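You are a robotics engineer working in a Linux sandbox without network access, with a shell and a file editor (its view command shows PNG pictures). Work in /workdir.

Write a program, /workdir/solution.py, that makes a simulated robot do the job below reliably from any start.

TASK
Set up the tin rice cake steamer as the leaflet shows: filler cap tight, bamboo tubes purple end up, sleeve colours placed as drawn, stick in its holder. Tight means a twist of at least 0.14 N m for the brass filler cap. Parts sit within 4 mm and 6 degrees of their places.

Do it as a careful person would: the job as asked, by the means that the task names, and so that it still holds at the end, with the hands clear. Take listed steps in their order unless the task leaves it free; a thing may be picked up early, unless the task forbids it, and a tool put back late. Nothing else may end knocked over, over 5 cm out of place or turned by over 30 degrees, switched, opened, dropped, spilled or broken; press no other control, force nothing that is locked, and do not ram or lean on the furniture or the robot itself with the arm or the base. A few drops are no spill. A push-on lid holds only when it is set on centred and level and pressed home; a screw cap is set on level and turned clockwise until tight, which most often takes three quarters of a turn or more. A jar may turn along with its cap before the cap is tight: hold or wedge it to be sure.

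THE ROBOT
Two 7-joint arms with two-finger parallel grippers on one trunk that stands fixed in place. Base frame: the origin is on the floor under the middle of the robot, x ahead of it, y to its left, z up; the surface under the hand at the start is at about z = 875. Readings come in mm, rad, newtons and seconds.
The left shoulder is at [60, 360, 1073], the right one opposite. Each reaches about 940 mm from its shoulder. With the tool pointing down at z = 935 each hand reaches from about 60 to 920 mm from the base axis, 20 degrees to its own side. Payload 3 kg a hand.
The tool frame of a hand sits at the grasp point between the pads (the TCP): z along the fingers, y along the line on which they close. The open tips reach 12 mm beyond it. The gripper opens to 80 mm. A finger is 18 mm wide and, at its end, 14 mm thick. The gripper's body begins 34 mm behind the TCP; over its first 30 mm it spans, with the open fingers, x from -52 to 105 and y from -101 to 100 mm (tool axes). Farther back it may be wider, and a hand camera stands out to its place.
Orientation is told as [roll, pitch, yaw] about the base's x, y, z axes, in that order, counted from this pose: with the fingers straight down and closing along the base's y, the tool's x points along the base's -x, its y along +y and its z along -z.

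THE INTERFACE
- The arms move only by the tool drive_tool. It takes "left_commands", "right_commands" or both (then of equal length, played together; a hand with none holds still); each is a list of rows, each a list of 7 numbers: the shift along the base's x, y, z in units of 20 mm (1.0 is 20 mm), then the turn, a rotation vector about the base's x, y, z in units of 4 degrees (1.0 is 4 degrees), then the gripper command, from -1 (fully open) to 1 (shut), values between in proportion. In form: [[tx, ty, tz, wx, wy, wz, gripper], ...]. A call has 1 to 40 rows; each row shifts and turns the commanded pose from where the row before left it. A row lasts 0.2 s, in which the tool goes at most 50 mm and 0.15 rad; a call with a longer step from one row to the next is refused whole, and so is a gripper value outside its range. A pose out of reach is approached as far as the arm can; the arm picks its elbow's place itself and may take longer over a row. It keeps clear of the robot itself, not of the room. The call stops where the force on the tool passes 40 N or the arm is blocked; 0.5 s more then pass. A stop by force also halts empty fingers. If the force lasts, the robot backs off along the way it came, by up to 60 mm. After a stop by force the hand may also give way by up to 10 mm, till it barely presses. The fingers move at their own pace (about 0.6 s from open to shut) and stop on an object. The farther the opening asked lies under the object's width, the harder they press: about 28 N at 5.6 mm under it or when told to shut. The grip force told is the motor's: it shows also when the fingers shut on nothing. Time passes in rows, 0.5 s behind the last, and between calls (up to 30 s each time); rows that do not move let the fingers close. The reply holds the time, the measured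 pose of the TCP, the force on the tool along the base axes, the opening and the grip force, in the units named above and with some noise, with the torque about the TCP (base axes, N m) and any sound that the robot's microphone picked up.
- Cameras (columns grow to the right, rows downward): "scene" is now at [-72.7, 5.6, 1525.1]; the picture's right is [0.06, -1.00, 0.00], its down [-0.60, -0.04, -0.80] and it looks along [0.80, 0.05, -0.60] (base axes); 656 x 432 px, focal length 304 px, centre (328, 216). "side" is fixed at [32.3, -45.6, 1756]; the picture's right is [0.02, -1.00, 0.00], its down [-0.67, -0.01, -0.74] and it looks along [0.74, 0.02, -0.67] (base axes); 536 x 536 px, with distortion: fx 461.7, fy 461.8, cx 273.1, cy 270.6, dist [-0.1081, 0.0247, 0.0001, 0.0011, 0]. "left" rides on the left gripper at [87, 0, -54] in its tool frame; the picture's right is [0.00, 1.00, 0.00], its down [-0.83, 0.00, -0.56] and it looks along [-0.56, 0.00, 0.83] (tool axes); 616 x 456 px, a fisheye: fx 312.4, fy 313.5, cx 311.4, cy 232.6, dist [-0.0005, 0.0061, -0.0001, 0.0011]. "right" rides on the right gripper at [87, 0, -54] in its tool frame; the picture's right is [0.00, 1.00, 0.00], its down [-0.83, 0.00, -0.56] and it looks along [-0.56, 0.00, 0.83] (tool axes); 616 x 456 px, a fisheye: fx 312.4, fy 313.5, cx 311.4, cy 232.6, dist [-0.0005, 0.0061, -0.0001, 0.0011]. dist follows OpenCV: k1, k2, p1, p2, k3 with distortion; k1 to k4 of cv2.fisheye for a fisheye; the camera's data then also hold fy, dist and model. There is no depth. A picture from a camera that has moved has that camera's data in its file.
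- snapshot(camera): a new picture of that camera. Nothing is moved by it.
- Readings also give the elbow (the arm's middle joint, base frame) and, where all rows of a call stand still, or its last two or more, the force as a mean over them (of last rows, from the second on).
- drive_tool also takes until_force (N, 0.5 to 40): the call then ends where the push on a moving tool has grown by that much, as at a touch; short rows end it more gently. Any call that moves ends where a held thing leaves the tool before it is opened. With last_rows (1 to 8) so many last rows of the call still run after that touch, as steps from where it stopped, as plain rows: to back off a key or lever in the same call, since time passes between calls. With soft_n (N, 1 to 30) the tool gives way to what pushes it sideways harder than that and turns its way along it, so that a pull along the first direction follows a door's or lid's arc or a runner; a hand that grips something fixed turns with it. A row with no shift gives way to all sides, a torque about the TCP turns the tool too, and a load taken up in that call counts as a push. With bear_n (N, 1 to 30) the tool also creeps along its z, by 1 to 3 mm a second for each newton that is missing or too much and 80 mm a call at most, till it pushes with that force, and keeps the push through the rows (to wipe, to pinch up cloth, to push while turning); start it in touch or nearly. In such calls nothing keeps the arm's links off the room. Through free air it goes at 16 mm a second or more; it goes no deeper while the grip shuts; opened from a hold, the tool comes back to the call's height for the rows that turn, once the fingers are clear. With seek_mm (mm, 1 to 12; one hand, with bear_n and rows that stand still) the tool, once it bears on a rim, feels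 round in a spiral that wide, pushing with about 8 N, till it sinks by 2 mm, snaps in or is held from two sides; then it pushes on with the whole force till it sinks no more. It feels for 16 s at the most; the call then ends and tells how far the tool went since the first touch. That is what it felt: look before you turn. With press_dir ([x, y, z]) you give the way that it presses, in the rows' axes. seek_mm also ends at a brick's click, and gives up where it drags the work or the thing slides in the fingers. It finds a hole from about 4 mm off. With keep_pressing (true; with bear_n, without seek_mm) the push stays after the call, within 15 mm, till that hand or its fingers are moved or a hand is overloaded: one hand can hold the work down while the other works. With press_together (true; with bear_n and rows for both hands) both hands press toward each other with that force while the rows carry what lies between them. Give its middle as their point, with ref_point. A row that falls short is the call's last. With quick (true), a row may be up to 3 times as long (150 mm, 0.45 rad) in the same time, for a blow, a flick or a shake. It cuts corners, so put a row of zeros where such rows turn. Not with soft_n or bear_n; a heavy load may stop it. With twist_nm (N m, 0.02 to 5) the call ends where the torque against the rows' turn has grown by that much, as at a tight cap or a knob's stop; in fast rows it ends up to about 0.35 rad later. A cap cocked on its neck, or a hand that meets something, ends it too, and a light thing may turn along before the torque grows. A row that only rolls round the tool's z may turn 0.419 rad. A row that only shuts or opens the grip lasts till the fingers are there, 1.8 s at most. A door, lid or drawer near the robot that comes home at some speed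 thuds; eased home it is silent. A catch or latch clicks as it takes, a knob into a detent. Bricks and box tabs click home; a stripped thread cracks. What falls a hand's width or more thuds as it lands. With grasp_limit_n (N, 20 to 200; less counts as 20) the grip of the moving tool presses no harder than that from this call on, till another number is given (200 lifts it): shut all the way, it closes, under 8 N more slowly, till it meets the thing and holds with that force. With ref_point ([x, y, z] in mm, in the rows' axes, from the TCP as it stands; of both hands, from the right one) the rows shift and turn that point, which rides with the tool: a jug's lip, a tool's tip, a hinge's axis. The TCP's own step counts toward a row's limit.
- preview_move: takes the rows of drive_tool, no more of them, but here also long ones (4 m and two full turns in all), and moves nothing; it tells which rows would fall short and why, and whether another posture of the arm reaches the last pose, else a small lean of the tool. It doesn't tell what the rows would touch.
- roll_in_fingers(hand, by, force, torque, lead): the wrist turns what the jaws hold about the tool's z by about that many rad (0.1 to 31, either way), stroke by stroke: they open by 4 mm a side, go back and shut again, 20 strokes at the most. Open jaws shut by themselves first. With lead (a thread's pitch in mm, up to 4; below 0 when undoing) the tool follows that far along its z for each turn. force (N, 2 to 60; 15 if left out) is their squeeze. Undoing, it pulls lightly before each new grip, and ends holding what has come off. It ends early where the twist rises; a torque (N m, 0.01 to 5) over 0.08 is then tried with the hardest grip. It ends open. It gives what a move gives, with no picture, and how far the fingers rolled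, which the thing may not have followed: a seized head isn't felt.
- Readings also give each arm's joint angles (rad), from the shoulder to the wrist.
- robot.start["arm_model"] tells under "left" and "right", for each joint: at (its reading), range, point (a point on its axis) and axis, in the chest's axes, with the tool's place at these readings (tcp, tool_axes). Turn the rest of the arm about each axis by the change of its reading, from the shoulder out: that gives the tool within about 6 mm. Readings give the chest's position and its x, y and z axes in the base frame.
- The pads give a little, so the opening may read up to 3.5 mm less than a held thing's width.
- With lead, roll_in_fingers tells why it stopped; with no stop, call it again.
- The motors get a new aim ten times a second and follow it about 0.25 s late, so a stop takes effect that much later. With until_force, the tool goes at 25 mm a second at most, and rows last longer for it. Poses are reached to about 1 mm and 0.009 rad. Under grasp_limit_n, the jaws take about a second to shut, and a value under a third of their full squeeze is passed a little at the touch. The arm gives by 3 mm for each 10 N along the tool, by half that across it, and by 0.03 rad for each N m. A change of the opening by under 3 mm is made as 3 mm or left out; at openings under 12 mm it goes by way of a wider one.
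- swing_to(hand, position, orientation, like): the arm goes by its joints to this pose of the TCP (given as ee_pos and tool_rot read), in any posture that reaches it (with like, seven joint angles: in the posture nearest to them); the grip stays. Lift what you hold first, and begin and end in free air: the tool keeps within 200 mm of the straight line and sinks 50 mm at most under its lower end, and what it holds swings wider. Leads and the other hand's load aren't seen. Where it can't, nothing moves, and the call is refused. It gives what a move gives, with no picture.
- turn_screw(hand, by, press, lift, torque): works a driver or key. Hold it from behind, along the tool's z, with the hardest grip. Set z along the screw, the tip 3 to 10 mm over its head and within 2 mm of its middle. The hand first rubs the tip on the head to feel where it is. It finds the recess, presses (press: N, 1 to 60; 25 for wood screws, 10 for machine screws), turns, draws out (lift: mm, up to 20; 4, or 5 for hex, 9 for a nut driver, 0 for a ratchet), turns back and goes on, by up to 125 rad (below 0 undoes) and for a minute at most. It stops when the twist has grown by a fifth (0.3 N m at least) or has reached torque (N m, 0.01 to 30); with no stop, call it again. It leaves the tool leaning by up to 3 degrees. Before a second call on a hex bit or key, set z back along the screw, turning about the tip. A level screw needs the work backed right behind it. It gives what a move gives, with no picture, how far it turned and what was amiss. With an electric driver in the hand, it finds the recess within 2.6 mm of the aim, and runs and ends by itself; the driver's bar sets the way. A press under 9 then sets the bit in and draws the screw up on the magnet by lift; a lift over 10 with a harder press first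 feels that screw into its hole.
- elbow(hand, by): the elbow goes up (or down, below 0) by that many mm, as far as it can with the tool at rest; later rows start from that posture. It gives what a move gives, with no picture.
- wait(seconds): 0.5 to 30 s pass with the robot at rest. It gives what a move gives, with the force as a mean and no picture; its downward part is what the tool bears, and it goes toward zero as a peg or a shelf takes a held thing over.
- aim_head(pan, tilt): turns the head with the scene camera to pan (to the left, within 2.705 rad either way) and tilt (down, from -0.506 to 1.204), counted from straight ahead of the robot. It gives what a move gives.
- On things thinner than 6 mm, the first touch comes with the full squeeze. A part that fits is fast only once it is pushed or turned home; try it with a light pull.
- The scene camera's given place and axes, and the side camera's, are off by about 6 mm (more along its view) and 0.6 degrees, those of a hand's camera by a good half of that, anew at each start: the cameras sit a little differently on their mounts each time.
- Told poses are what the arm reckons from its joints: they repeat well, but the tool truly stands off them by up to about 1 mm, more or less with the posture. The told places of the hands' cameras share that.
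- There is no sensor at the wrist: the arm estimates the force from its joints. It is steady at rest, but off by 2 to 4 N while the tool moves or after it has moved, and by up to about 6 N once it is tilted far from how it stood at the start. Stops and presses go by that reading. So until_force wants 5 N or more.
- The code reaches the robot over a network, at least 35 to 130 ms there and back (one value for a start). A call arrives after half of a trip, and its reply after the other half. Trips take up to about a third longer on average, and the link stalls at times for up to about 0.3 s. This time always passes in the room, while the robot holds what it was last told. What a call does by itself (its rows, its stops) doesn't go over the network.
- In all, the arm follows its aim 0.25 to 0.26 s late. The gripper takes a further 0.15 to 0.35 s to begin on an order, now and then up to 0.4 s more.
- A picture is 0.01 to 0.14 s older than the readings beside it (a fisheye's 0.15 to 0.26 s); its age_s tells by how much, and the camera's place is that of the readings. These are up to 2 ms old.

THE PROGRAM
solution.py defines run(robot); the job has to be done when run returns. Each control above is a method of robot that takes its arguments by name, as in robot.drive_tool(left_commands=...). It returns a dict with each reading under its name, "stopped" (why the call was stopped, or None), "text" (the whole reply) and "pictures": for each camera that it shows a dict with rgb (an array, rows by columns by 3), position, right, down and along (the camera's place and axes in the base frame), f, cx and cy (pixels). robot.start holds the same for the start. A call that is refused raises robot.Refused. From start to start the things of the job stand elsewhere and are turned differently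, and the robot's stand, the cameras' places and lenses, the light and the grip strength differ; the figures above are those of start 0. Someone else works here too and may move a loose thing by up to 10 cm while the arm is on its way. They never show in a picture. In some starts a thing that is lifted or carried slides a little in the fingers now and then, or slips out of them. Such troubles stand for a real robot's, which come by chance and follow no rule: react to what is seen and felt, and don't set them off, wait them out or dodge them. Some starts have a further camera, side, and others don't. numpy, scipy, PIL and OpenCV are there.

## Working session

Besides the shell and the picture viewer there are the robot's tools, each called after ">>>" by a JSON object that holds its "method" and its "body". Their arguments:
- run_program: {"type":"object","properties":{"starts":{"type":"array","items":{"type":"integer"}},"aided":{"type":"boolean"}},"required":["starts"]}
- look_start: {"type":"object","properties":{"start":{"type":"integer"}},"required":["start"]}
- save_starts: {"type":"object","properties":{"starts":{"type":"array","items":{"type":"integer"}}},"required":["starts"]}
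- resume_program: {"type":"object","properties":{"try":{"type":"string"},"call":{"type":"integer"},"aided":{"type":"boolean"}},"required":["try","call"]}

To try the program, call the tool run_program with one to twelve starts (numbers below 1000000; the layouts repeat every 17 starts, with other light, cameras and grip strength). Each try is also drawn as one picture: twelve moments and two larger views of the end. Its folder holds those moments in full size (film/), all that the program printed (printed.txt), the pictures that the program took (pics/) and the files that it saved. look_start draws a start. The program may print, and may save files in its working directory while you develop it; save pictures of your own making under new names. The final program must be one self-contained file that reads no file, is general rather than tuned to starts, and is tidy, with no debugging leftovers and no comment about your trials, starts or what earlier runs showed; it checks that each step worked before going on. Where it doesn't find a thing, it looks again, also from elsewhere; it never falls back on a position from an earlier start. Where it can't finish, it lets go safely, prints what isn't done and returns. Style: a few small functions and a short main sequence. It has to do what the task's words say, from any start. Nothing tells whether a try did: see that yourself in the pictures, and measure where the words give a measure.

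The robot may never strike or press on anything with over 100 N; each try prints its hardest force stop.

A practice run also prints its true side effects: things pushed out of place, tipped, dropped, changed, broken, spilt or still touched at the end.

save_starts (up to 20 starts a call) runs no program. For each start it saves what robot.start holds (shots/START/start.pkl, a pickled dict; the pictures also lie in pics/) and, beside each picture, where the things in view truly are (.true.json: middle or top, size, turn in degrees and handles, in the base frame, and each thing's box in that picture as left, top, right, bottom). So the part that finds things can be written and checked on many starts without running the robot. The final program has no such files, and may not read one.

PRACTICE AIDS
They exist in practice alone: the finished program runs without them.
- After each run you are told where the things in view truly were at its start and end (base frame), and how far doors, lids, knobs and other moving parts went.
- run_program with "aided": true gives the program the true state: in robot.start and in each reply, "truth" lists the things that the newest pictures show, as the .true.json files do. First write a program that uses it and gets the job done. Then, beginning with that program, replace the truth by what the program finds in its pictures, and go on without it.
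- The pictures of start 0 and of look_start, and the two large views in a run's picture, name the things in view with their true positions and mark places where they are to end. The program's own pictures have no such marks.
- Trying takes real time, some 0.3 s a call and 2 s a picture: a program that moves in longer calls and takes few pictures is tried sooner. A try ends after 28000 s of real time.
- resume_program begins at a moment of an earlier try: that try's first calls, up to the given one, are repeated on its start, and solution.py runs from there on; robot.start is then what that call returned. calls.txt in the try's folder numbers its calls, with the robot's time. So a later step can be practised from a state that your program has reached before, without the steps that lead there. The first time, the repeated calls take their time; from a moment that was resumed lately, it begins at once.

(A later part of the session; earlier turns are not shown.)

```bash
cd /workdir; sed -n 790,1140p dev/main.py
```

```text
    # -- handling things

    def grips(self, hand, thing, aslant=False):
        """List the poses in which the hand may take a thing, the better first. Aslant, it can be tipped upright."""
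        height, width, leans = thing.shape.grip
        if thing.shape is LID:
            return self.socket_grips(hand, thing) if aslant else self.front_grips(hand, thing)
        if thing.lying:
            way, shares = bearing(thing.axes[:, 2]), (1, .55, .2) if thing.shape is TUBE and not aslant else (1,)
            points = [thing.point(share * height * UP) + UP * max(0, 16.5 - width / 2) for share in shares]
            attitudes = [(-48, 0)] if aslant else list(product((0, 15, -15, -30, -45), (0, 180)))
            poses = [(at, (hand.unwound(at, way + back), lean)) for at in points for lean, back in attitudes]
            return [pose for pose in poses if hand.allows(*pose)]
        if thing.shape is STICK:    # the more the hand leans, the farther it reaches over the holder
            above = self.seat('holder').point((height + 12) * UP)
            leans = sorted(leans, key=lambda lean: max(STRETCH, hand.stretch(above, (hand.headings(above)[0], lean))))
        at = thing.point(height * UP)
        grips = [(at, (heading, lean)) for lean in leans for heading in hand.headings(at)]
        return list(squared(grips, thing)) if thing.tilt > 8 else grips

    def front_grips(self, hand, lid):
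        """List the grips on the lid's front socket in which the hand will clear the leaflet when it puts the lid on."""
        height, width, leans = LID.grip
        pairs = [[(pose.point((*SOCKETS[2], height)), (wrapped(pose.heading - 90), lean))
                  for pose in (lid, self.seat('lid'))] for lean in leans]
        return [here for here, there in pairs if hand.room(*there, [self.things['leaflet']], width + 12) > 2]

    def socket_grips(self, hand, lid):
        """List the grips on any socket, however the lid leans. The fingers close in line with the lid's middle."""
        (height, _, leans), grips = LID.grip, []
        for askew, lean, socket, side in product((0, -10, 10, -20, 20, -30, 30), leans, SOCKETS, (90, -90)):
            at, heading = lid.point((*socket, height)), bearing(lid.axes @ (*socket, 0)) + side + askew
            grips.append((at, (hand.unwound(at, heading), lean)))
        return list(squared(grips, lid))

    def rate(self, hand, thing, others, aslant=False):
        """Rate the best of the poses in which the hand may take a thing."""
        grips, opening = self.grips(hand, thing, aslant), thing.shape.grip[1] + 14
        return max((hand.merit(*grip, 60, others, opening) for grip in grips), default=-50)

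    def make_room(self, hand, name):
        """If it is the sleeves that hem a part in, move them away, the nearer first, till there is room."""
        thing = self.things[name]
        sleeves = [other for other in PARTS if other.endswith('sleeve') and other not in self.fitted]
        for sleeve in sorted(sleeves, key=lambda other: norm(self.things[other].middle - thing.middle)):
            if self.rate(hand, thing, self.others(name)) > 3 or self.rate(hand, thing, self.others(name, *sleeves)) < 2:
                return
            if not self.things[sleeve].lying:
                helper = self.nearer(self.things[sleeve].at)
                self.pick(helper, sleeve)
                self.set_aside(helper, SIDING)

    def check_load(self, hand, view):
        """See how the load sits in the fingers, and make sure that it has not slid too far out of them."""
        thing = hand.load
        thing.at, thing.axes = refind_held(view, thing, hand.at, hand.axes[:, 1])
        hand.carry(thing)
        slid = thing.local(hand.at)[2] - thing.shape.grip[0]
        if slid > thing.shape.slack or view.likeness(thing)[0] < thing.shape.least / 2:
            raise Mishap('it has slid too far in the fingers')

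    def pick(self, hand, name, aslant=False):
        """Take a part after a close look at it, lift it and see how it sits."""
        if not name.endswith('sleeve'):
            self.make_room(hand, name)
        thing = self.things[name]
        width = thing.shape.grip[1]
        at, attitude = self.choose(hand, self.grips(hand, thing, aslant), 60, self.others(name), width + 14)
        hand.open(width + 14)
        self.travel(hand, at + 55 * UP, attitude)
        if not self.sight([hand.look()], name, 14, LOOSE):
            thing.lost = True
            raise Mishap('it is no longer there')
        at = self.things[name].point(thing.local(at))
        turn = turn_between(thing.axes, self.things[name].axes)[2] * (thing.shape.keyed or thing.lying)
        thing = self.things[name]
        hand.move(at + 35 * UP, (attitude[0] + turn, attitude[1]))
        if hand.move(at, step=8, until_force=8) and hand.at[2] > at[2] + 6:
            raise Mishap('the fingers met something')
        hand.grip(width)
        hand.carry(thing)
        hand.origin = thing.at, hand.attitude
        hand.move(hand.at + 45 * UP, step=15)
        try:
            self.check_load(hand, hand.look())
        finally:
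            hand.origin[0][:2] = thing.at[:2]       # its foot shows better once it is lifted

    def release(self, hand):
        hand.open(hand.load.shape.grip[1] + 12)
        hand.move(hand.at + 60 * UP, step=15, rest=1)

    def put_down(self, hand, at, attitude):
        """Lower the load till it touches and let go. Right over its place, it is not lifted first."""
        for nudge in NUDGES:
            if norm((at + nudge - hand.at) * FLAT) > .1:
                self.travel(hand, at + nudge + 38 * UP, attitude)
            hand.move(at + nudge - 18 * UP, step=3, until_force=6)
            if hand.at[2] < at[2] + 14:
                return self.release(hand)
        raise Mishap('it came down on something')

    def set_aside(self, hand, places=RELAY):
        """Stand the load on a free spot near where the lid lay, which both hands reach."""
        thing, others, spots = hand.load, self.obstacles(hand), self.spare + places
        gaps = np.array([min(60, *(other.distance(at[None]) for other in others)) for at in spots])
        merits = gaps - .01 * norm(places - places.mean(0), axis=1)
        stances = [pose for at in best_first(spots[gaps > 28], merits[gaps > 28])[:3] for pose in hand.stances(at)]
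        self.put_down(hand, *self.choose(hand, stances, 50, others, thing.shape.grip[1] + 12))
        thing.at, thing.axes = thing.at * FLAT + TRAY * UP, turned(UP * thing.heading)

    def lay_aside(self, name):
        """Carry a lying part to where the lid lay, and lay it so that there is room to take it aslant."""
        shape, others, options, merits = SHAPES[name], self.others(name), [], []
        hand, taker = self.nearer(self.things[name].point(UP * shape.grip[0])), self.nearer(self.spare)
        self.pick(hand, name)
        toward = bearing(taker.shoulder - self.spare)
        for offset, turn in product(grid(30, 15) * (.5, 1, 0), range(-180, 180, 15)):
            thing = laid(shape, self.spare + offset, toward + turn)
            heading = hand.unwound(thing.at, hand.attitude[0] + toward + turn - bearing(hand.load.axes[:, 2]))
            pose = hand.placing(thing.at, (heading, hand.attitude[1]))
            if hand.allows(*pose) and hand.room(*pose, others) > 2:
                options.append(pose)
                merits.append(self.rate(taker, thing, others, aslant=True) - .02 * (norm(offset) + abs(turn)))
        self.put_down(hand, *self.choose(hand, best_first(options, merits), 50, others, shape.grip[1] + 12))
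        thing = self.things[name]
        found = self.examine(laid(shape, thing.middle * FLAT + TRAY * UP, bearing(thing.axes[:, 2])), others)
        if not found:
            thing.lost = True
            raise Mishap('it has rolled away')
        self.things[name] = found

    def take_fallen(self, name):
        """Take a fallen part so that it can be tipped upright, and give the hand that holds it."""
        hand = self.nearer(self.spare)
        for _ in range(4):
            thing = self.things[name]
            if norm(thing.middle - self.spare) < 70 and self.rate(hand, thing, self.others(name), aslant=True) > 2:
                self.pick(hand, name, aslant=True)
                return hand
            self.lay_aside(name)
        raise Mishap('there is no room to stand it up')

    def restore_lid(self):
        """Lay the lid flat on its first spot again, turned so that the left hand can take it."""
        lid, others = self.things['lid'], self.others('lid')
        hand = max((self.right, self.left), key=lambda hand: self.rate(hand, lid, others, aslant=True))
        self.pick(hand, 'lid', aslant=True)
        hand.move(hand.at + (self.spare - lid.at) * FLAT / 2, step=15)      # out from under the boiler's handle
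        stances = [hand.upright(self.spare, hand.matching(self.things['boiler']) + turn) for turn in (25, 10, 40, -5)]
        self.put_down(hand, *self.choose(hand, stances, 50, others, LID.grip[1] + 12))
        self.things['lid'] = self.things['lid'].standing(TRAY)

    def passed_on(self, name):
        """Tell whether the right hand has to pass a part on, as the left one is too far from it or has no room."""
        thing, others = self.things[name], self.others(name)
        return (self.left.span(thing.at) > max(self.left.span(self.spare) + 10, self.right.span(thing.at))
                or self.rate(self.left, thing, others) < 6 < self.rate(self.right, thing, others))

    def fetch(self, name):
        """Bring a part into the hand that is to put it in, and give that hand."""
        hand, thing = self.right if name == 'stick' else self.left, self.things[name]
        if thing.lying and name == 'stick':
            return self.take_fallen(name)
        if name == 'lid' and norm(thing.at - self.spare) > 20:
            self.restore_lid()
        elif thing.lying:
            self.set_aside(self.take_fallen(name))
        elif name not in ('lid', 'stick') and self.passed_on(name):
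            self.pick(self.right, name)
            self.set_aside(self.right)
        self.pick(hand, name)
        return hand

    def take_aim(self, hand, name, heading):
        """Look at the load and its base from the side. Give the mouth of its place, and the heading to go in with."""
        base, thing, seat = self.seats[name][0], hand.load, self.seat(name)
        depth = thing.shape.entry[0]
        asides = sorted(polar(50, heading + np.array([-90, 90])), key=lambda way: way @ (seat.at - hand.shoulder))
        if name == 'lid':       # with the camera over the boiler's middle
            asides = [polar(CAMERA[0], heading) + polar(50, seat.heading)]
        poses = [hand.upright(seat.at + (depth + 12) * UP + aside, heading) for aside in asides]
        self.travel(hand, *max(poses, key=lambda pose: min(3, hand.merit(*pose, 0, self.others(name)))))
        view = hand.look()
        self.check_load(hand, view)
        if not self.sight([view], base, 8, LOOSE if base in TUBES else LEVEL, doubt=.5):
            raise Mishap(f'the {base} is not where it was')
        seat = self.seat(name)
        mouth = seat.at + depth * self.things[base].axes[:, 2]
        return mouth, hand.matching(seat) if thing.shape.keyed else heading

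    def insert(self, hand, name):
        """Lower the load into its place and let go; on a miss, try a little off."""
        shape, seat, others = SHAPES[name], self.seat(name), self.others(name, self.seats[name][0])
        depth, slide = shape.entry
        options = [hand.upright(seat.at, hand.matching(seat))] if shape.keyed else hand.stances(seat.at + slide * UP)
        _, (heading, _) = self.choose(hand, options, depth - slide + 12, others, shape.grip[1] + 12)
        for nudge in NUDGES:
            mouth, heading = self.take_aim(hand, name, heading)
            hand.move(*hand.upright(mouth + nudge + 10 * UP, heading))
            goal = hand.at - (10 + depth - slide) * UP
            touched = hand.move(goal if slide else goal - 9 * UP, step=3, until_force=9 if name == 'lid' else 6)
            if (touched or slide) and hand.at[2] < goal[2] + min(4, depth / 2):
                if name == 'stick':
                    hand.move(hand.at + UP)     # eases the pressure, which would make it lean in its holder
                return self.release(hand)
            hand.move(hand.upright(mouth + nudge + 12 * UP, heading)[0], step=10)
        raise Mishap('it does not go in')

    def clear_hands(self):
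        """Put back what is held, let go and lift the hands."""
        self.robot.wait(seconds=1.5)
        for hand in (self.left, self.right):
            with tolerated('While putting it back'):
                if hand.load:
                    self.put_down(hand, *hand.placing(*hand.origin))
            with tolerated('While setting it down on the tray'):
                if hand.load:
                    self.set_aside(hand)
            if hand.load:
                hand.load.lost = True
            hand.open(max(hand.opening, min(80, hand.read('width') + 12)))
            with tolerated('While lifting the hand'):
                if hand.at[2] < 1160:
                    hand.move(hand.at + 50 * UP, step=10, until_force=15)

    # -- the steps

    def install(self, name):
        if norm((self.things[name].at - self.seat(name).at) * FLAT) > 30 or not self.in_place(name):
            if name == 'lid':
                self.measure_boiler()
            self.refresh()
            self.insert(self.fetch(name), name)
            if not self.in_place(name):
                raise Mishap('it is not in its place')
        self.fitted.append(name)
        self.follow_lid()

    @contextmanager
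    def boiler_held(self):
        """Keep the boiler from turning: the right hand holds it by the stick's holder till the left one is clear."""
        hand, other, attitude = self.right, self.left, (self.things['boiler'].heading + 50, 45)
        view = self.look_at(hand, self.things['holder'].at, attitude[0], 210, lean=20)
        if not self.sight([view], 'holder', 8, LEVEL, doubt=.6):
            raise Mishap('the holder is not where it was')
        at = self.things['holder'].at - polar(4, attitude[0]) - 14 * UP
        back = at - 80 * tool_axes(attitude)[:, 2]
        hand.open(36)
        self.travel(hand, back, attitude)
        try:
            if hand.move(at, step=8, until_force=10):
                raise Mishap('the fingers met the boiler')
            hand.grip(17)
            yield
        finally:
            other.open(max(38, other.opening))
            other.move(other.at + 60 * UP * (other.at[2] < 1100), step=15, rest=1)
            hand.open(36)
            hand.move(back, step=15)

    def twist(self):
        """Turn on in small steps and give the mean torque on the cap, as the difference that letting go makes."""
        hand, torques = self.left, []
        for _ in range(6):
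            hand.move(hand.at, hand.attitude - (2, 0), rest=0, twist_nm=1)
            torques.append(hand.read('wrist_torque')[2])
        hand.open(38)
        hand.move(hand.at, rest=4)
        return np.mean(torques) - hand.read('wrist_torque')[2]

    def screw_down(self, at):
        """Turn the cap stroke by stroke, till it has twice in a row borne more than the torque asked for."""
        hand, torques = self.left, [0]
        for _ in range(20):
            if hand.move(at, STROKE[0], step=8, turn=8, rest=2, until_force=10 if hand.at[2] > at[2] + 10 else 25):
                raise Mishap('the fingers met something')
            hand.grip(CAP.grip[1])
            if torques[-1] > .1 or hand.move(at - .7 * UP, STROKE[1], rest=1, twist_nm=.3):
                torques.append(self.twist())
                if min(torques[-2:]) > TIGHT:
                    return
            else:
                hand.open(38)
        raise Mishap('it does not get tight')

    def tighten(self):
        with self.boiler_held():
            self.left.open(38)
            self.travel(self.left, self.things['cap'].at + 85 * UP, STROKE[0], alone=False)
            if not self.sight([self.left.look()], 'lid', 8, LEVEL, doubt=.5):
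                raise Mishap('the lid is not where it was')
            at = self.seat('pipe').at + 21 * UP
            self.left.move(at + 30 * UP)
            self.screw_down(at)
        self.seats['cap'] = ('pipe', (0, 0, -11))
        if not self.in_place('cap'):
            raise Mishap('it is not screwed down')

    def attempt(self, title, step, *arguments):
        """Carry out a step, beginning it anew after a mishap, and tell whether it was done."""
        for count in range(TRIES):
            try:
                if count and self.fitted:
                    self.inspect()
                step(*arguments)
                return True
            except (Mishap, self.robot.Refused) as mishap:
                print(f'{title}: {mishap}')
                self.clear_hands()
        return False


def steps(job):
    yield 'find the parts', job.survey
    yield 'read the leaflet', job.read_leaflet
    yield 'put on the lid', job.install, 'lid'
    yield 'put on the cap', job.install, 'cap'
    yield 'tighten the cap', job.tighten
    for name in (*TUBES, *(name for name in job.seats if name.endswith('sleeve')), 'stick'):
        yield f'put in the {name}', job.install, name


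def run(robot):
    job = Job(robot)
    for title, *step in steps(job):
        if not job.attempt(title, *step):
            print(f'Not done: {title}, and all that follows it.')
            break
    else:
        print('The steamer is set up.')
    for hand in (job.left, job.right):
        with tolerated('While clearing the hands'):
            job.park(hand)
```

```bash
cd /workdir; cat dev/x_rim.py; cat dev/sum; for s in 220 221 222 223; do echo == $s; grep -v -E '^   (SEE|SHORT|LOAD|MOUNT)' runs/062_start$s/out.txt | cut -c1-170 | awk '!/CHOOSE/ || n++<0' | head -50; done
```

```text
# ---- dev: put parts on the tray's rim, and mimic slides of the stick
import os
_rng = np.random.default_rng(int(os.getcwd().split('start')[-1]) + SEED)
_todo = {'cap', *(str(c) + ' sleeve' for c in _rng.choice(list(SLEEVES), 2, replace=False))}
_slides = [_rng.uniform(21, 25), _rng.uniform(12, 18)]
_fetch = Job.fetch
def fetch(self, name):
    if name in _todo:
        _todo.remove(name); hand = self.right; self.pick(hand, name)
        holes = self.things['rack'].shape.solids; u = unit(np.array([*np.subtract(holes[0][:2], holes[2][:2]), 0.])); v = np.cross(u, UP)
        spot = self.spare + u * (97 + _rng.uniform(-11, 11)) + v * _rng.uniform(-70, 40)
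        at, att = self.choose(hand, hand.stances(spot + 12 * UP), 50, self.others(name), 80)
        self.travel(hand, at + 30 * UP, att); hand.move(at - 20 * UP, step=3, until_force=6)
        thing = hand.load; hand.open(80); thing.lost = True
        self.robot.wait(seconds=3); _D['truth'] = self.robot.snapshot(camera='right').get('truth', [])
        print('  TIPPED', name, spot, hand.at[2] - at[2] + 12, [(t['centre'], t['tilt']) for t in _D['truth'] if name.split()[-1] in t['name'] and norm((np.array(t['centre']) - spot)[:2]) < 90])
        raise Mishap('dropped on purpose')
    return _fetch(self, name)
Job.fetch = fetch
_grip = Hand.grip
def grip(self, w):
    if w == 15 and _slides:
        s = _slides.pop(0); at0 = self.at.copy(); self.move(at0 + s * UP); _grip(self, w); print('  SLIDE', s)
        true = self.at.copy(); self.at = at0
        def once(to, *a, **k):
            del self.move; self.at = true; return self.move(to, *a, **k)
        self.move = once
    else: _grip(self, w)
Hand.grip = grip
_steps = steps
def steps(job):
    return (s for s in _steps(job) if 'tighten' not in s[0])
#!/bin/sh
# dev/sum RUN : mishaps per start
for d in /workdir/runs/$1_*; do echo "== $(basename $d) lidtries $(sed -n '/STEP put on the lid/,/STEP put on the cap/p' $d/out.txt | grep -c 'STOP left insert') inserts $(grep -c 'LOAD' $d/out.txt) torque $(grep TORQUE $d/out.txt | awk '{printf "%s ", $2}')"; grep -v "^ \|^STEP" $d/out.txt | cut -c1-110 | uniq -c | head -${2:-8}; done
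== 220
STEP find the parts 0.0 cpu 0
STEP read the leaflet 79.0 cpu 31
   COLOURS [('yellow sleeve', 'left tube'), ('blue sleeve', 'right tube'), ('red sleeve', 'front tube')]
STEP put on the lid 89.3 cpu 32
   STOP left insert [653.3 232.6 999.5] to [653.4 231.8 989.8] [-87.7   9.8] F [ 1.  -0.2  1.7] w 38.7 stopped in row 14 (left hand): the force on t 
STEP put on the cap 147.2 cpu 36
   POSTURE left [-0.627, -0.361, 0.49] [-0.168, -0.318, 0.106] [ 519.8  380.  1209.8] [-0.2 -0.1]
   STOP right fetch [706.2  80.2 917.3] to [705.2  80.  900.5] [64.4 23.6] F [-0.3 -0.8  1.7] w 30.6 stopped in row 14 (right hand): the force on  
  TIPPED cap [705.2  79.9 881. ] 8.827836555228032 [([707.0, 76.0, 901.0], 17)]
put on the cap: dropped on purpose
   STOP left insert [ 757.8  239.  1018.2] to [ 757.6  238.8 1008.9] [-90.4  11.7] F [1.3 0.9 2. ] w 30.8 stopped in row 7 (left hand): the force on th 
STEP put in the left tube 303.2 cpu 86
   STOP right put_down [ 666.4    0.9 1013.5] to [665.4   1.2 994.8] [30.8 20.1] F [-1.8 -1.1  0.1] w 29.3 stopped in row 16 (right hand): the force on  
   STOP left insert [ 723.3  279.4 1115.1] to [ 723.7  280.  1105.5] [13.5 20.5] F [-0.7  0.7  2.3] w 29.5 stopped in row 14 (left hand): the force on t 
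STEP put in the right tube 374.5 cpu 90
   STOP right put_down [ 666.4    1.4 1013.9] to [665.4   1.4 995.6] [30.8 20.3] F [-0.1 -0.4  1.4] w 29.5 stopped in row 16 (right hand): the force on  
   STOP left insert [ 725.4  190.1 1114.9] to [ 726.   190.3 1105.8] [ 5.5 20.2] F [-0.3  0.6  1.3] w 29.5 stopped in row 14 (left hand): the force on t 
STEP put in the front tube 446.3 cpu 95
   STOP right put_down [ 665.8    0.2 1014.4] to [665.3   0.9 994.9] [30.8 20.2] F [-0.8  0.5  0.2] w 29.5 stopped in row 16 (right hand): the force on  
   STOP left insert [ 653.4  231.8 1115.9] to [ 653.2  232.  1105.5] [-11.9  20.6] F [0.7 1.  1.2] w 29.0 stopped in row 14 (left hand): the force on t 
STEP put in the yellow sleeve 516.4 cpu 100
   STOP right fetch [729.1  86.5 950.8] to [729.7  85.4 937.4] [83.4 20.4] F [ 0.4 -0.3 -0.1] w 39.6 stopped in row 15 (right hand): the force on  
  TIPPED yellow sleeve [729.   85.4 881. ] 5.43733457602093 [([729.0, 88.0, 922.0], 0)]
put in the yellow sleeve: dropped on purpose
   POSTURE right [-0.956, -0.456, 0.737] [0.026, -0.314, -0.059] [ 520.3 -379.2 1209.8] [-0.2 -0.2]
   STOP left travel [ 729.8   87.4 1104.6] to [ 730.4   87.6 1205.8] [87.9 19.9] F [-0.6 -0.9  1. ] w 29.5 stopped in row 5 (left hand): the held thing  
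put in the yellow sleeve: it slipped out of the fingers
   POSTURE left [0.754, -0.415, -0.656] [-0.162, -0.316, 0.101] [ 520.3  379.8 1210.4] [-0.2 -0.1]
While looking closely: the left hand cannot look there
   STOP left put_down [667.5 -28.5 902.9] to [666.8 -27.6 888.1] [-151.2   14.7] F [2.4 0.  1.8] w 39.2 stopped in row 17 (left hand): the force on t 
   STOP right put_down [663.7   2.5 944. ] to [664.3   1.8 927.1] [30.7 42.3] F [-0.2 -1.5  0.7] w 39.4 stopped in row 16 (right hand): the force on  
   POSTURE right [0.78, -0.424, -0.677] [0.03, -0.318, -0.063] [ 519.9 -379.8 1209.8] [0.2 0. ]
STEP put in the blue sleeve 832.5 cpu 191
   POSTURE left [-0.695, -0.382, 0.545] [-0.119, -0.319, 0.066] [ 520.4  379.7 1210.1] [-0.1  0.1]
   STOP right pick [ 644.  -262.5  990.3] to [ 642.6 -262.3  990. ] [109.3  19.7] F [-0.3 -0.2  0.3] w 29.7 stopped in row 5 (right hand): the held thing 
put in the blue sleeve: it slipped out of the fingers
   STOP right put_down [667.2   0.9 945.3] to [666.8   1.  926.6] [31. 20.] F [-0.5  0.3  0.7] w 40.0 stopped in row 16 (right hand): the force on  
STEP put in the red sleeve 970.2 cpu 202
   STOP right put_down [668.4   0.9 944.9] to [667.7   1.1 926.6] [30.7 20. ] F [-2.  -0.8 -0.3] w 39.8 stopped in row 15 (right hand): the force on  
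STEP put in the stick 1047.4 cpu 208
  SLIDE 24.585058651152806
  MISHAP check_load: it has slid too far in the fingers
put in the stick: it has slid too far in the fingers
   STOP right put_down [ 746.4 -320.5 1059. ] to [ 746.4 -320.7 1040.2] [ 3.4 27.9] F [-1.4  0.1  0.9] w 14.3 stopped in row 10 (right hand): the force on  
  SLIDE 17.50330686760113
   STOP right insert [ 643.5  161.6 1070.1] to [ 642.2  161.9 1060.9] [41.7 29.1] F [-0.8 -0.7  0.6] w 15.0 stopped in row 27 (right hand): the force on  
The steamer is set up.
== 221
STEP find the parts 0.0 cpu 0
STEP read the leaflet 79.1 cpu 32
   COLOURS [('yellow sleeve', 'left tube'), ('blue sleeve', 'right tube'), ('red sleeve', 'front tube')]
STEP put on the lid 87.6 cpu 32
   STOP left insert [685.  258.5 999.6] to [685.4 257.5 989.9] [-95.1   9.9] F [-1.1  2.   0.8] w 39.0 stopped in row 14 (left hand): the force on t 
STEP put on the cap 144.8 cpu 36
   POSTURE left [-0.7, -0.377, 0.548] [-0.03, -0.314, -0.01] [ 520.   379.9 1209.4] [-0.2 -0.1]
   STOP right fetch [767.1  87.1 915.2] to [767.   87.8 900.4] [72.1 23.3] F [ 0.8 -0.8  0. ] w 30.7 stopped in row 15 (right hand): the force on  
  TIPPED cap [766.3  88.4 881. ] 6.7775255790102165 [([768.0, 83.0, 901.0], 17)]
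put on the cap: dropped on purpose
   STOP left insert [ 789.1  248.4 1018.6] to [ 789.2  249.1 1009.3] [-89.   -0.2] F [-0.7 -0.5  0.5] w 30.7 stopped in row 8 (left hand): the force on th 
STEP put in the left tube 300.0 cpu 87
   STOP right put_down [ 719.2    8.6 1012.6] to [718.2   9.2 995.1] [29.2 20.2] F [ 1.6 -0.7  0.5] w 29.4 stopped in row 16 (right hand): the force on  
   STOP left insert [ 758.5  295.9 1116.6] to [ 758.   295.7 1107.4] [-5.1 20.8] F [-1.8  0.   1.8] w 29.4 stopped in row 13 (left hand): the force on t 
STEP put in the right tube 368.8 cpu 92
   STOP right put_down [ 717.7    8.  1014.7] to [717.1   9.3 995.8] [29.3 20.4] F [1.4 0.1 1.3] w 29.4 stopped in row 16 (right hand): the force on  
   STOP left insert [ 751.2  205.8 1114.9] to [ 751.4  206.  1105.2] [-3.2 20.3] F [-0.6  0.9  1.4] w 29.4 stopped in row 14 (left hand): the force on t 
STEP put in the front tube 439.0 cpu 97
   STOP right put_down [ 719.     9.5 1012.6] to [718.5   9.8 994.7] [29.3 20. ] F [ 1.7 -0.8  1.8] w 29.4 stopped in row 16 (right hand): the force on  
   STOP left insert [ 682.3  257.1 1116. ] to [ 682.6  256.9 1106.3] [-9.  20.6] F [-1.4  1.6  2.3] w 29.4 stopped in row 14 (left hand): the force on t 
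STEP put in the yellow sleeve 510.9 cpu 102
   STOP right put_down [720.6   6.8 945. ] to [720.1   7.2 927. ] [29.7 20.4] F [ 1.1 -0.5  1.7] w 40.0 stopped in row 16 (right hand): the force on  
STEP put in the blue sleeve 590.6 cpu 107
  MISHAP check_load: it has slid too far in the fingers
put in the blue sleeve: it has slid too far in the fingers
   STOP right put_down [ 702.6 -256.7  961.9] to [ 702.6 -256.7  943.1] [109.2  20. ] F [0.9 0.8 1.7] w 38.7 stopped in row 13 (right hand): the force on  
   POSTURE right [-0.815, -0.41, 0.635] [-0.11, -0.318, 0.054] [ 519.9 -380.5 1209.9] [-0.3  0.1]
   STOP right put_down [718.4   8.8 946.6] to [718.8   7.8 927.7] [29.3 19.9] F [ 1.1 -0.3  1.1] w 39.4 stopped in row 16 (right hand): the force on  
STEP put in the red sleeve 720.5 cpu 114
   STOP right fetch [693.   83.5 951.1] to [692.9  83.7 937.2] [35.2 20.1] F [ 0.4 -0.1  2.3] w 39.4 stopped in row 15 (right hand): the force on  
  TIPPED red sleeve [691.9  85.  881. ] 5.928310022230335 [([692.0, 75.0, 920.0], 13)]
put in the red sleeve: dropped on purpose
While looking closely: the left hand cannot look there
   STOP left insert [ 685.7  250.2 1173.1] to [ 685.3  250.7 1109.2] [-9.5 17.5] F [-0.8  0.2 -1.3] w 41.6 stopped in row 14 (left hand): the force on t 
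   STOP left insert [ 685.4  250.3 1172.8] to [ 685.2  250.6 1108.9] [-9.1 18.1] F [-1.4  0.9  0.9] w 41.3 stopped in row 14 (left hand): the force on t 
   STOP left insert [ 682.7  251.5 1170.7] to [ 682.6  251.7 1109.5] [-9.7 18.2] F [-2.4  0.9 -0.4] w 41.3 stopped in row 16 (left hand): the force on t 
   STOP left insert [ 684.7  253.3 1170.1] to [ 684.   253.3 1109.8] [-9.2 17.5] F [-1.9  1.1 -1.5] w 41.3 stopped in row 16 (left hand): the force on t 
   STOP left insert [ 685.3  250.3 1193.7] to [ 685.2  249.6 1109.3] [-9.7 16.9] F [ 1.3  0.7 -1.2] w 41.0 stopped in row 7 (left hand): the force on th 
put in the red sleeve: it does not go in
   STOP left put_down [694.3  66.2 951.4] to [694.5  67.  929.2] [75.2 31.9] F [-1.   0.6  0.7] w 39.4 stopped in row 14 (left hand): the force on t 
STEP put in the stick 981.4 cpu 203
  SLIDE 24.610283891903656
  MISHAP check_load: it has slid too far in the fingers
put in the stick: it has slid too far in the fingers
   STOP right put_down [ 810.1 -311.6 1059.2] to [ 810.1 -311.5 1038.8] [ 3.6 28.1] F [ 1.4 -1.7  1.9] w 14.7 stopped in row 9 (right hand): the force on t 
  SLIDE 16.024074366088193
   STOP right insert [ 666.7  182.6 1068.7] to [ 666.3  182.1 1059. ] [42.  30.1] F [ 1.5 -0.9  1. ] w 15.0 stopped in row 27 (right hand): the force on  
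The steamer is set up.
== 222
STEP find the parts 0.0 cpu 0
STEP read the leaflet 77.7 cpu 31
   COLOURS [('yellow sleeve', 'left tube'), ('blue sleeve', 'right tube'), ('red sleeve', 'front tube')]
STEP put on the lid 86.2 cpu 32
   STOP left insert [687.1 238.2 999.4] to [686.9 238.8 990. ] [-86.3  10.3] F [ 0.1 -0.8  0.4] w 38.7 stopped in row 14 (left hand): the force on t 
STEP put on the cap 141.4 cpu 36
   STOP right pick [ 702.7 -314.4  953. ] to [ 702.8 -314.2  953.7] [64.2 24. ] F [-1.2  1.  -1. ] w 0.0 stopped in row 4 (right hand): the held thing 
put on the cap: it slipped out of the fingers
   POSTURE left [-0.672, -0.368, 0.525] [0.199, -0.323, -0.206] [ 519.8  379.9 1210.2] [-0.5 -0.2]
   STOP right put_down [718.8   7.1 908.1] to [718.4   7.3 890.8] [39.  23.6] F [ 0.8  0.1 -1.4] w 31.0 stopped in row 16 (right hand): the force on  
   STOP left insert [ 792.5  244.6 1016.1] to [ 791.7  245.2 1008.4] [-89.   11.6] F [-0.8 -0.7 -2.8] w 30.7 stopped in row 9 (left hand): the force on th 
STEP put in the left tube 263.2 cpu 45
   STOP right put_down [ 717.8    7.3 1012.9] to [717.3   7.9 994.8] [29.3 20.5] F [-0.6 -0.5  1.4] w 29.4 stopped in row 15 (right hand): the force on  
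   STOP left pick [ 721.5    8.5 1057.5] to [ 720.7    8.4 1058.1] [-28.1  19.7] F [-0.9 -1.  -2.1] w 0.0 stopped in row 5 (left hand): the held thing  
put in the left tube: it slipped out of the fingers
   STOP left insert [ 755.7  287.9 1115.3] to [ 755.9  287.7 1106.2] [ 3.8 20.1] F [-1.5  0.2 -1.5] w 29.1 stopped in row 14 (left hand): the force on t 
STEP put in the right tube 378.8 cpu 54
   STOP right pick [ 801.2 -213.1 1059.5] to [ 801.1 -212.4 1058.4] [-48.8  19.8] F [1.2 1.5 1.5] w 0.0 stopped in row 5 (right hand): the held thing 
put in the right tube: it slipped out of the fingers
   STOP right put_down [ 715.4    7.1 1013.9] to [716.    7.7 995.9] [29.3 20.4] F [0.6 1.6 0.5] w 29.1 stopped in row 16 (right hand): the force on  
   STOP left insert [ 761.1  197.9 1116. ] to [ 761.8  198.  1105.9] [ 7.2 20.4] F [ 0.6 -2.1 -0.1] w 29.4 stopped in row 13 (left hand): the force on t 
STEP put in the front tube 491.9 cpu 64
   STOP right put_down [ 717.1    7.  1013. ] to [716.4   7.4 995.3] [29.2 20.5] F [0.1 0.5 0. ] w 29.4 stopped in row 16 (right hand): the force on  
   STOP left insert [ 688.4  238.7 1135.5] to [ 688.8  238.3 1105.5] [-10.8  20.1] F [-1.1  0.3 -2.8] w 29.1 stopped in row 6 (left hand): the force on th 
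   STOP left insert [ 690.2  238.7 1115.3] to [ 690.5  239.2 1105.9] [-11.   19.9] F [-0.7 -1.1 -0.8] w 29.1 stopped in row 15 (left hand): the force on t 
STEP put in the yellow sleeve 568.9 cpu 70
   STOP right put_down [718.    7.9 945.3] to [717.4   7.6 927.8] [29.3 19.9] F [-0.1  1.1  0.2] w 40.0 stopped in row 16 (right hand): the force on  
STEP put in the blue sleeve 648.1 cpu 75
   STOP right fetch [677.3  97.9 951.1] to [677.   97.7 937.3] [36.7 20.6] F [0.3 1.1 0. ] w 39.4 stopped in row 14 (right hand): the force on  
  TIPPED blue sleeve [678.1  96.5 881. ] 5.829063181321885 [([678.0, 111.0, 918.0], 21)]
put in the blue sleeve: dropped on purpose
While looking closely: the left hand cannot look there
  MISHAP choose: there is no room for the left hand
put in the blue sleeve: there is no room for the left hand
  MISHAP choose: there is no room for the left hand
put in the blue sleeve: there is no room for the left hand
   POSTURE left [-0.597, -0.361, 0.464] [0.192, -0.326, -0.199] [ 520.   380.1 1210. ] [0.2 0.2]
  MISHAP choose: there is no room for the left hand
put in the blue sleeve: there is no room for the left hand
  MISHAP choose: there is no room for the left hand
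put in the blue sleeve: there is no room for the left hand
  MISHAP choose: there is no room for the left hand
put in the blue sleeve: there is no room for the left hand
  MISHAP choose: there is no room for the left hand
put in the blue sleeve: there is no room for the left hand
  MISHAP choose: there is no room for the left hand
put in the blue sleeve: there is no room for the left hand
Not done: put in the blue sleeve, and all that follows it.
== 223
STEP find the parts 0.0 cpu 0
STEP read the leaflet 77.8 cpu 31
   COLOURS [('yellow sleeve', 'left tube'), ('blue sleeve', 'right tube'), ('red sleeve', 'front tube')]
STEP put on the lid 88.2 cpu 32
   STOP left insert [611.9 241.1 998.8] to [612.  240.5 990. ] [-91.1   9.6] F [ 0.  -0.2 -1.2] w 38.9 stopped in row 15 (left hand): the force on t 
STEP put on the cap 145.1 cpu 36
   POSTURE left [-0.536, -0.354, 0.414] [0.29, -0.332, -0.283] [ 519.8  380.2 1210. ] [0.1 0. ]
   STOP right fetch [638.   92.8 915.4] to [638.1  92.4 899.8] [58.1 23.9] F [0.9 1.7 1.2] w 30.8 stopped in row 14 (right hand): the force on  
  TIPPED cap [638.3  92.  881. ] 7.571724131493056 [([636.0, 124.0, 891.0], 91)]
put on the cap: dropped on purpose
  MISHAP choose: there is no room for the left hand
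put on the cap: there is no room for the left hand
  MISHAP choose: there is no room for the left hand
put on the cap: there is no room for the left hand
  MISHAP choose: there is no room for the left hand
put on the cap: there is no room for the left hand
  MISHAP choose: there is no room for the left hand
put on the cap: there is no room for the left hand
  MISHAP choose: there is no room for the left hand
put on the cap: there is no room for the left hand
  MISHAP choose: there is no room for the left hand
put on the cap: there is no room for the left hand
  MISHAP choose: there is no room for the left hand
put on the cap: there is no room for the left hand
Not done: put on the cap, and all that follows it.
```

```bash
cd /workdir; ls runs/062_start222 runs/062_start222/film | head -40; cat dev/mc.py | head -60; cat dev/tail.py | head -80
```

```text
runs/062_start222:
calls.txt
film
film.png
log.json
out.txt
pics
printed.txt
solution.py

runs/062_start222/film:
00_0s.png
01_46s.png
02_94s.png
03_121s.png
04_172s.png
05_215s.png
06_300s.png
07_374s.png
08_518s.png
09_639s.png
10_839s.png
11_905s.png
"""Geometry-only Monte Carlo: the mover shifts one loose part; can every part still be fetched?"""
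import sys,json,glob,pickle,numpy as np,collections,io,contextlib
import main as M
from main import *
from multiprocessing import Pool
class R:
    Refused=KeyError
    start=pickle.load(open('/workdir/shots/0/start.pkl','rb'))
def move(self,to,attitude=None,**k):
    if attitude is not None: self.attitude=np.array(attitude,float)
    self.at,self.axes=np.array(to,float),tool_axes(self.attitude)
    if self.load: self.load.at,self.load.axes=self.at+self.axes@self.hold.at,self.axes@self.hold.axes
    return False
def opn(self,o): self.opening,self.load=o,None; self.reply={**self.reply,self.side+'_width':o}
def grip(self,w): opn(self,w)
Hand.move=move; Hand.open=opn; Hand.grip=grip; Hand.look=lambda s:None; Hand.relax=lambda s:None
Hand.reaches=lambda s,h,l,a: max(s.stretch(h,a),s.stretch(l,a))<712
Job.sight=lambda *a,**k:True; Job.check_load=lambda *a:None
Job.travel=lambda s,h,to,att,alone=True: h.move(to,att)
Job.make_way=lambda *a:None
LAY={}
for f in sorted(glob.glob('/workdir/runs/04[24]_*/log.json')):
    k=int(f.split('start')[1].split('/')[0])%17
    L=json.load(open(f)); e=[e for e in L if 'rack' in e['things'] and 'read_leaflet' in e['caller']]
    if e and 'start67' not in f or '044' in f: LAY[k]=e[0]['things']
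def world(k):
    j=Job(R()); T=LAY[k]
    for n,(at,ax) in T.items():
        if n!='rack': j.things[n]=Thing(SHAPES[n],at,np.array(ax))
    tubes=[j.things[n] for n in TUBES]
    j.things['rack']=rack_under(tubes,j.things['stick'])
    j.spare=j.things['lid'].at.copy()
    j.seats.update({c+' sleeve':(t,(0,0,24)) for c,t in zip(('yellow','blue','red'),TUBES)})
    u=unit((tubes[0].at-tubes[2].at)*FLAT); j.tray=Thing(LID,j.spare-118*u,turned(UP*(bearing(u)-90)))
    j.things['lid']=j.seat('lid'); j.fitted=['lid']; j.follow_lid()
    return j
def shift(j,name,rng):
    t=j.things[name]; r=t.shape.solids[0][2]
    for _ in range(300):
        at=t.at+polar(rng.uniform(50,100),rng.uniform(0,360)); l=j.tray.local(at)
        pts=np.array([at+UP*z for z in (5,20)])
        if abs(l[0])<96-r and abs(l[1])<216-r and all(o.distance(pts)>r+(0 if o is j.things['rack'] else 2) for o in j.others(name)):
            t.at=at; return True
ORDER=['cap',*TUBES,'yellow sleeve','blue sleeve','red sleeve','stick']
def one(seed):
    rng=np.random.default_rng(seed); k=int(rng.choice(list(LAY))); j=world(k)
    when,who=CASES[seed%len(CASES)]
    if who=='any': who=str(rng.choice(list(SLEEVES)))+' sleeve'
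    n0=[0]; sa=Job.set_aside
    for name in ORDER:
        try:
            if name==when:
                if who=='relay':
                    j.pick(j.right,name); j.set_aside(j.right); shift(j,name,rng); moved=name
                else: shift(j,who,rng); moved=who
                where=j.tray.local(j.things[moved].at)[:2].round()
            with contextlib.redirect_stdout(io.StringIO()):
                h=j.fetch(name)
        except Mishap as m: return (when,CASES[seed%len(CASES)][1]),f'{name}: {m}',seed,k,locals().get('where')
        h.load=None; j.fitted.append(name); j.follow_lid()


# ---- dev logging
import sys, time, json, pickle, traceback
np.set_printoptions(precision=1, suppress=True, linewidth=200)
_D = dict(truth=[], n=0, job=None, looks=[])
_HALF = {'lid': 17, 'cap': 16, 'tube': 75, 'sleeve': 35, 'stick': 87.5}
def _kind(shape):
    for n, s in SHAPES.items():
        if s is shape: return n.split()[-1]
    return 'rim'
def _err(thing):
    k = _kind(thing.shape); T = [t for t in _D['truth'] if k in t['name']]
    if not T or k not in (*_HALF, 'boiler'): return ''
    mid = thing.point(UP * _HALF.get(k, 60)); t = min(T, key=lambda t: norm(mid - t['centre']))
    return f"ERR {mid - t['centre']} tt {t['tilt']}" + (f" dyaw {wrapped(thing.heading - (t['yaw'] or 0) - 90):.1f}" if thing.shape.keyed else '')
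_look = Hand.look
def look(self):
    r = self.robot.snapshot(camera=self.side); _D['truth'] = r.get('truth', []); _D['n'] += 1
    v = View(r['pictures'][self.side], self.mount); v.n = _D['n']
    _D['looks'].append(dict(n=v.n, hand=self.side, cam=list(map(float, v.picture['position'])), mount=self.mount.tolist(), tcp=self.at.tolist(), att=self.attitude.tolist(), caller=[f.name for f in traceback.extract_stack()[-5:-1]],
        things={n: (t.at.tolist(), t.axes.tolist()) for n, t in _D['job'].things.items()}, truth=[{k: t.get(k) for k in ('name', 'centre', 'yaw', 'tilt', 'foot_top_z')} for t in _D['truth']]))
    json.dump(_D['looks'], open('log.json', 'w'))
    return v
Hand.look = look
_detect = detect
def detect(views, poses, radius, give, others=(), doubt=1):
    shape = poses[0].shape; least = shape.least * doubt; t0 = time.process_time(); around = poses[0].at
    thing = _detect(views, poses, radius, give, others, -9)
    score = thing.score if thing else 0
    print(f"   SEE {_kind(shape)} #{views[0].n} {_D['job'] and [h.side for h in (_D['job'].left, _D['job'].right) if h.mount is views[0].mount][0]} r{radius} {score:.2f}{'' if score >= least else ' LOW'} by {sys._getframe(2).f_code.co_name}", thing and f"{thing.at} d{thing.at - around if radius < 30 else ''} tilt {thing.tilt:.1f} {_err(thing)}", f'{time.process_time() - t0:.1f}s')
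    return thing if score >= least else None
_move = Hand.move
def move(self, to, attitude=None, **k):
    try: return _move(self, to, attitude, **k)
    finally:
        st = self.reply['stopped']
        if any(w in self.reply['text'].lower() for w in ('thud', 'crack', 'click', 'sound', 'hear')): print('   SOUND', [l for l in self.reply['text'].split('\n') if any(w in l.lower() for w in ('thud', 'crack', 'click', 'sound', 'hear'))])
        if st or 'out of reach' in self.reply['text'] or norm(self.read('ee_pos') - to) > 1.6:
            print('   STOP' if st else '   SHORT', self.side, sys._getframe(1).f_code.co_name, self.read('ee_pos'), 'to', np.array(to), self.attitude, 'F', self.read('ft_force'), 'w', self.read('width'), (st or '')[:45], '' if st else self.reply[self.side + '_joint angles'])
Hand.move = move
def reaches(self, high, low, attitude):
    rows = self.plan(high, np.array(attitude, float), 80, 15) + [[*(low - high) / 20, 0, 0, 0]]
    text = self.robot.preview_move(**self.commands(rows))['text']
    if 'fall short' in text: print('   PREVIEW', self.side, low, np.array(attitude), text[text.index('('):][:110])
    return 'fall short' not in text
Hand.reaches = reaches
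_relax = Hand.relax
def relax(self):
    j = self.reply[self.side + '_joint angles']; _relax(self)
    if abs(j - self.posture)[[0, 2]].sum() > 1.2: print('   POSTURE', self.side, j[:3], self.reply[self.side + '_joint angles'][:3], self.at, self.attitude)
Hand.relax = relax
def _wrap(name, after):
    f = getattr(Job, name)
    def g(self, *a, **k):
        try: r = f(self, *a, **k)
        except Mishap as m: print(f'  MISHAP {name}: {m}'); raise
        after(self, r, *a); return r
    setattr(Job, name, g)
_wrap('check_load', lambda j, r, h, v: print(f"   LOAD {_kind(h.load.shape)} #{v.n} {h.side} {v.likeness(h.load)[0]:.2f} tcp in thing {h.load.local(h.at) @ turned(UP * (h.attitude[0] - h.load.heading))} tilt {h.load.tilt:.1f} w {h.read('width')}", _err(h.load)))
_wrap('choose', lambda j, r, h, o, rise, things, op: print('   CHOOSE', h.side, r[0], np.array(r[1]), f'room {h.room(*r, things, op):.1f} stretch {h.stretch(r[0] + rise * UP, r[1]):.0f}'))
_wrap('calibrate', lambda j, r, h: print('   MOUNT', h.side, h.mount * [1, 1, 1, 10, 10, 10], j.things['lid'].at, _err(j.things['lid'])))
_wrap('twist', lambda j, r: print(f'   TORQUE {r:.2f}', j.left.attitude))
_wrap('read_leaflet', lambda j, r: print('   COLOURS', [(n, s[0]) for n, s in j.seats.items() if 'sleeve' in n]))
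_attempt = Job.attempt
def attempt(self, title, *a):
    _D['job'] = self; print('STEP', title, max(h.reply['clock'] for h in (self.left, self.right)), f'cpu {time.process_time():.0f}'); return _attempt(self, title, *a)
Job.attempt = attempt
_run = run
def run(robot):
    out = sys.stdout; sys.stdout = open('out.txt', 'w', buffering=1)
    try: _run(robot)
    except Exception: traceback.print_exc(file=sys.stdout)
    sys.stdout = out; lines = [l.strip() for l in open('out.txt')]
    print([l[:70] for l in lines if l[:4] in ('put ', 'tigh', 'find', 'read', 'Not ', 'The ', 'Whil')][-6:], lines[-1][:100])
```

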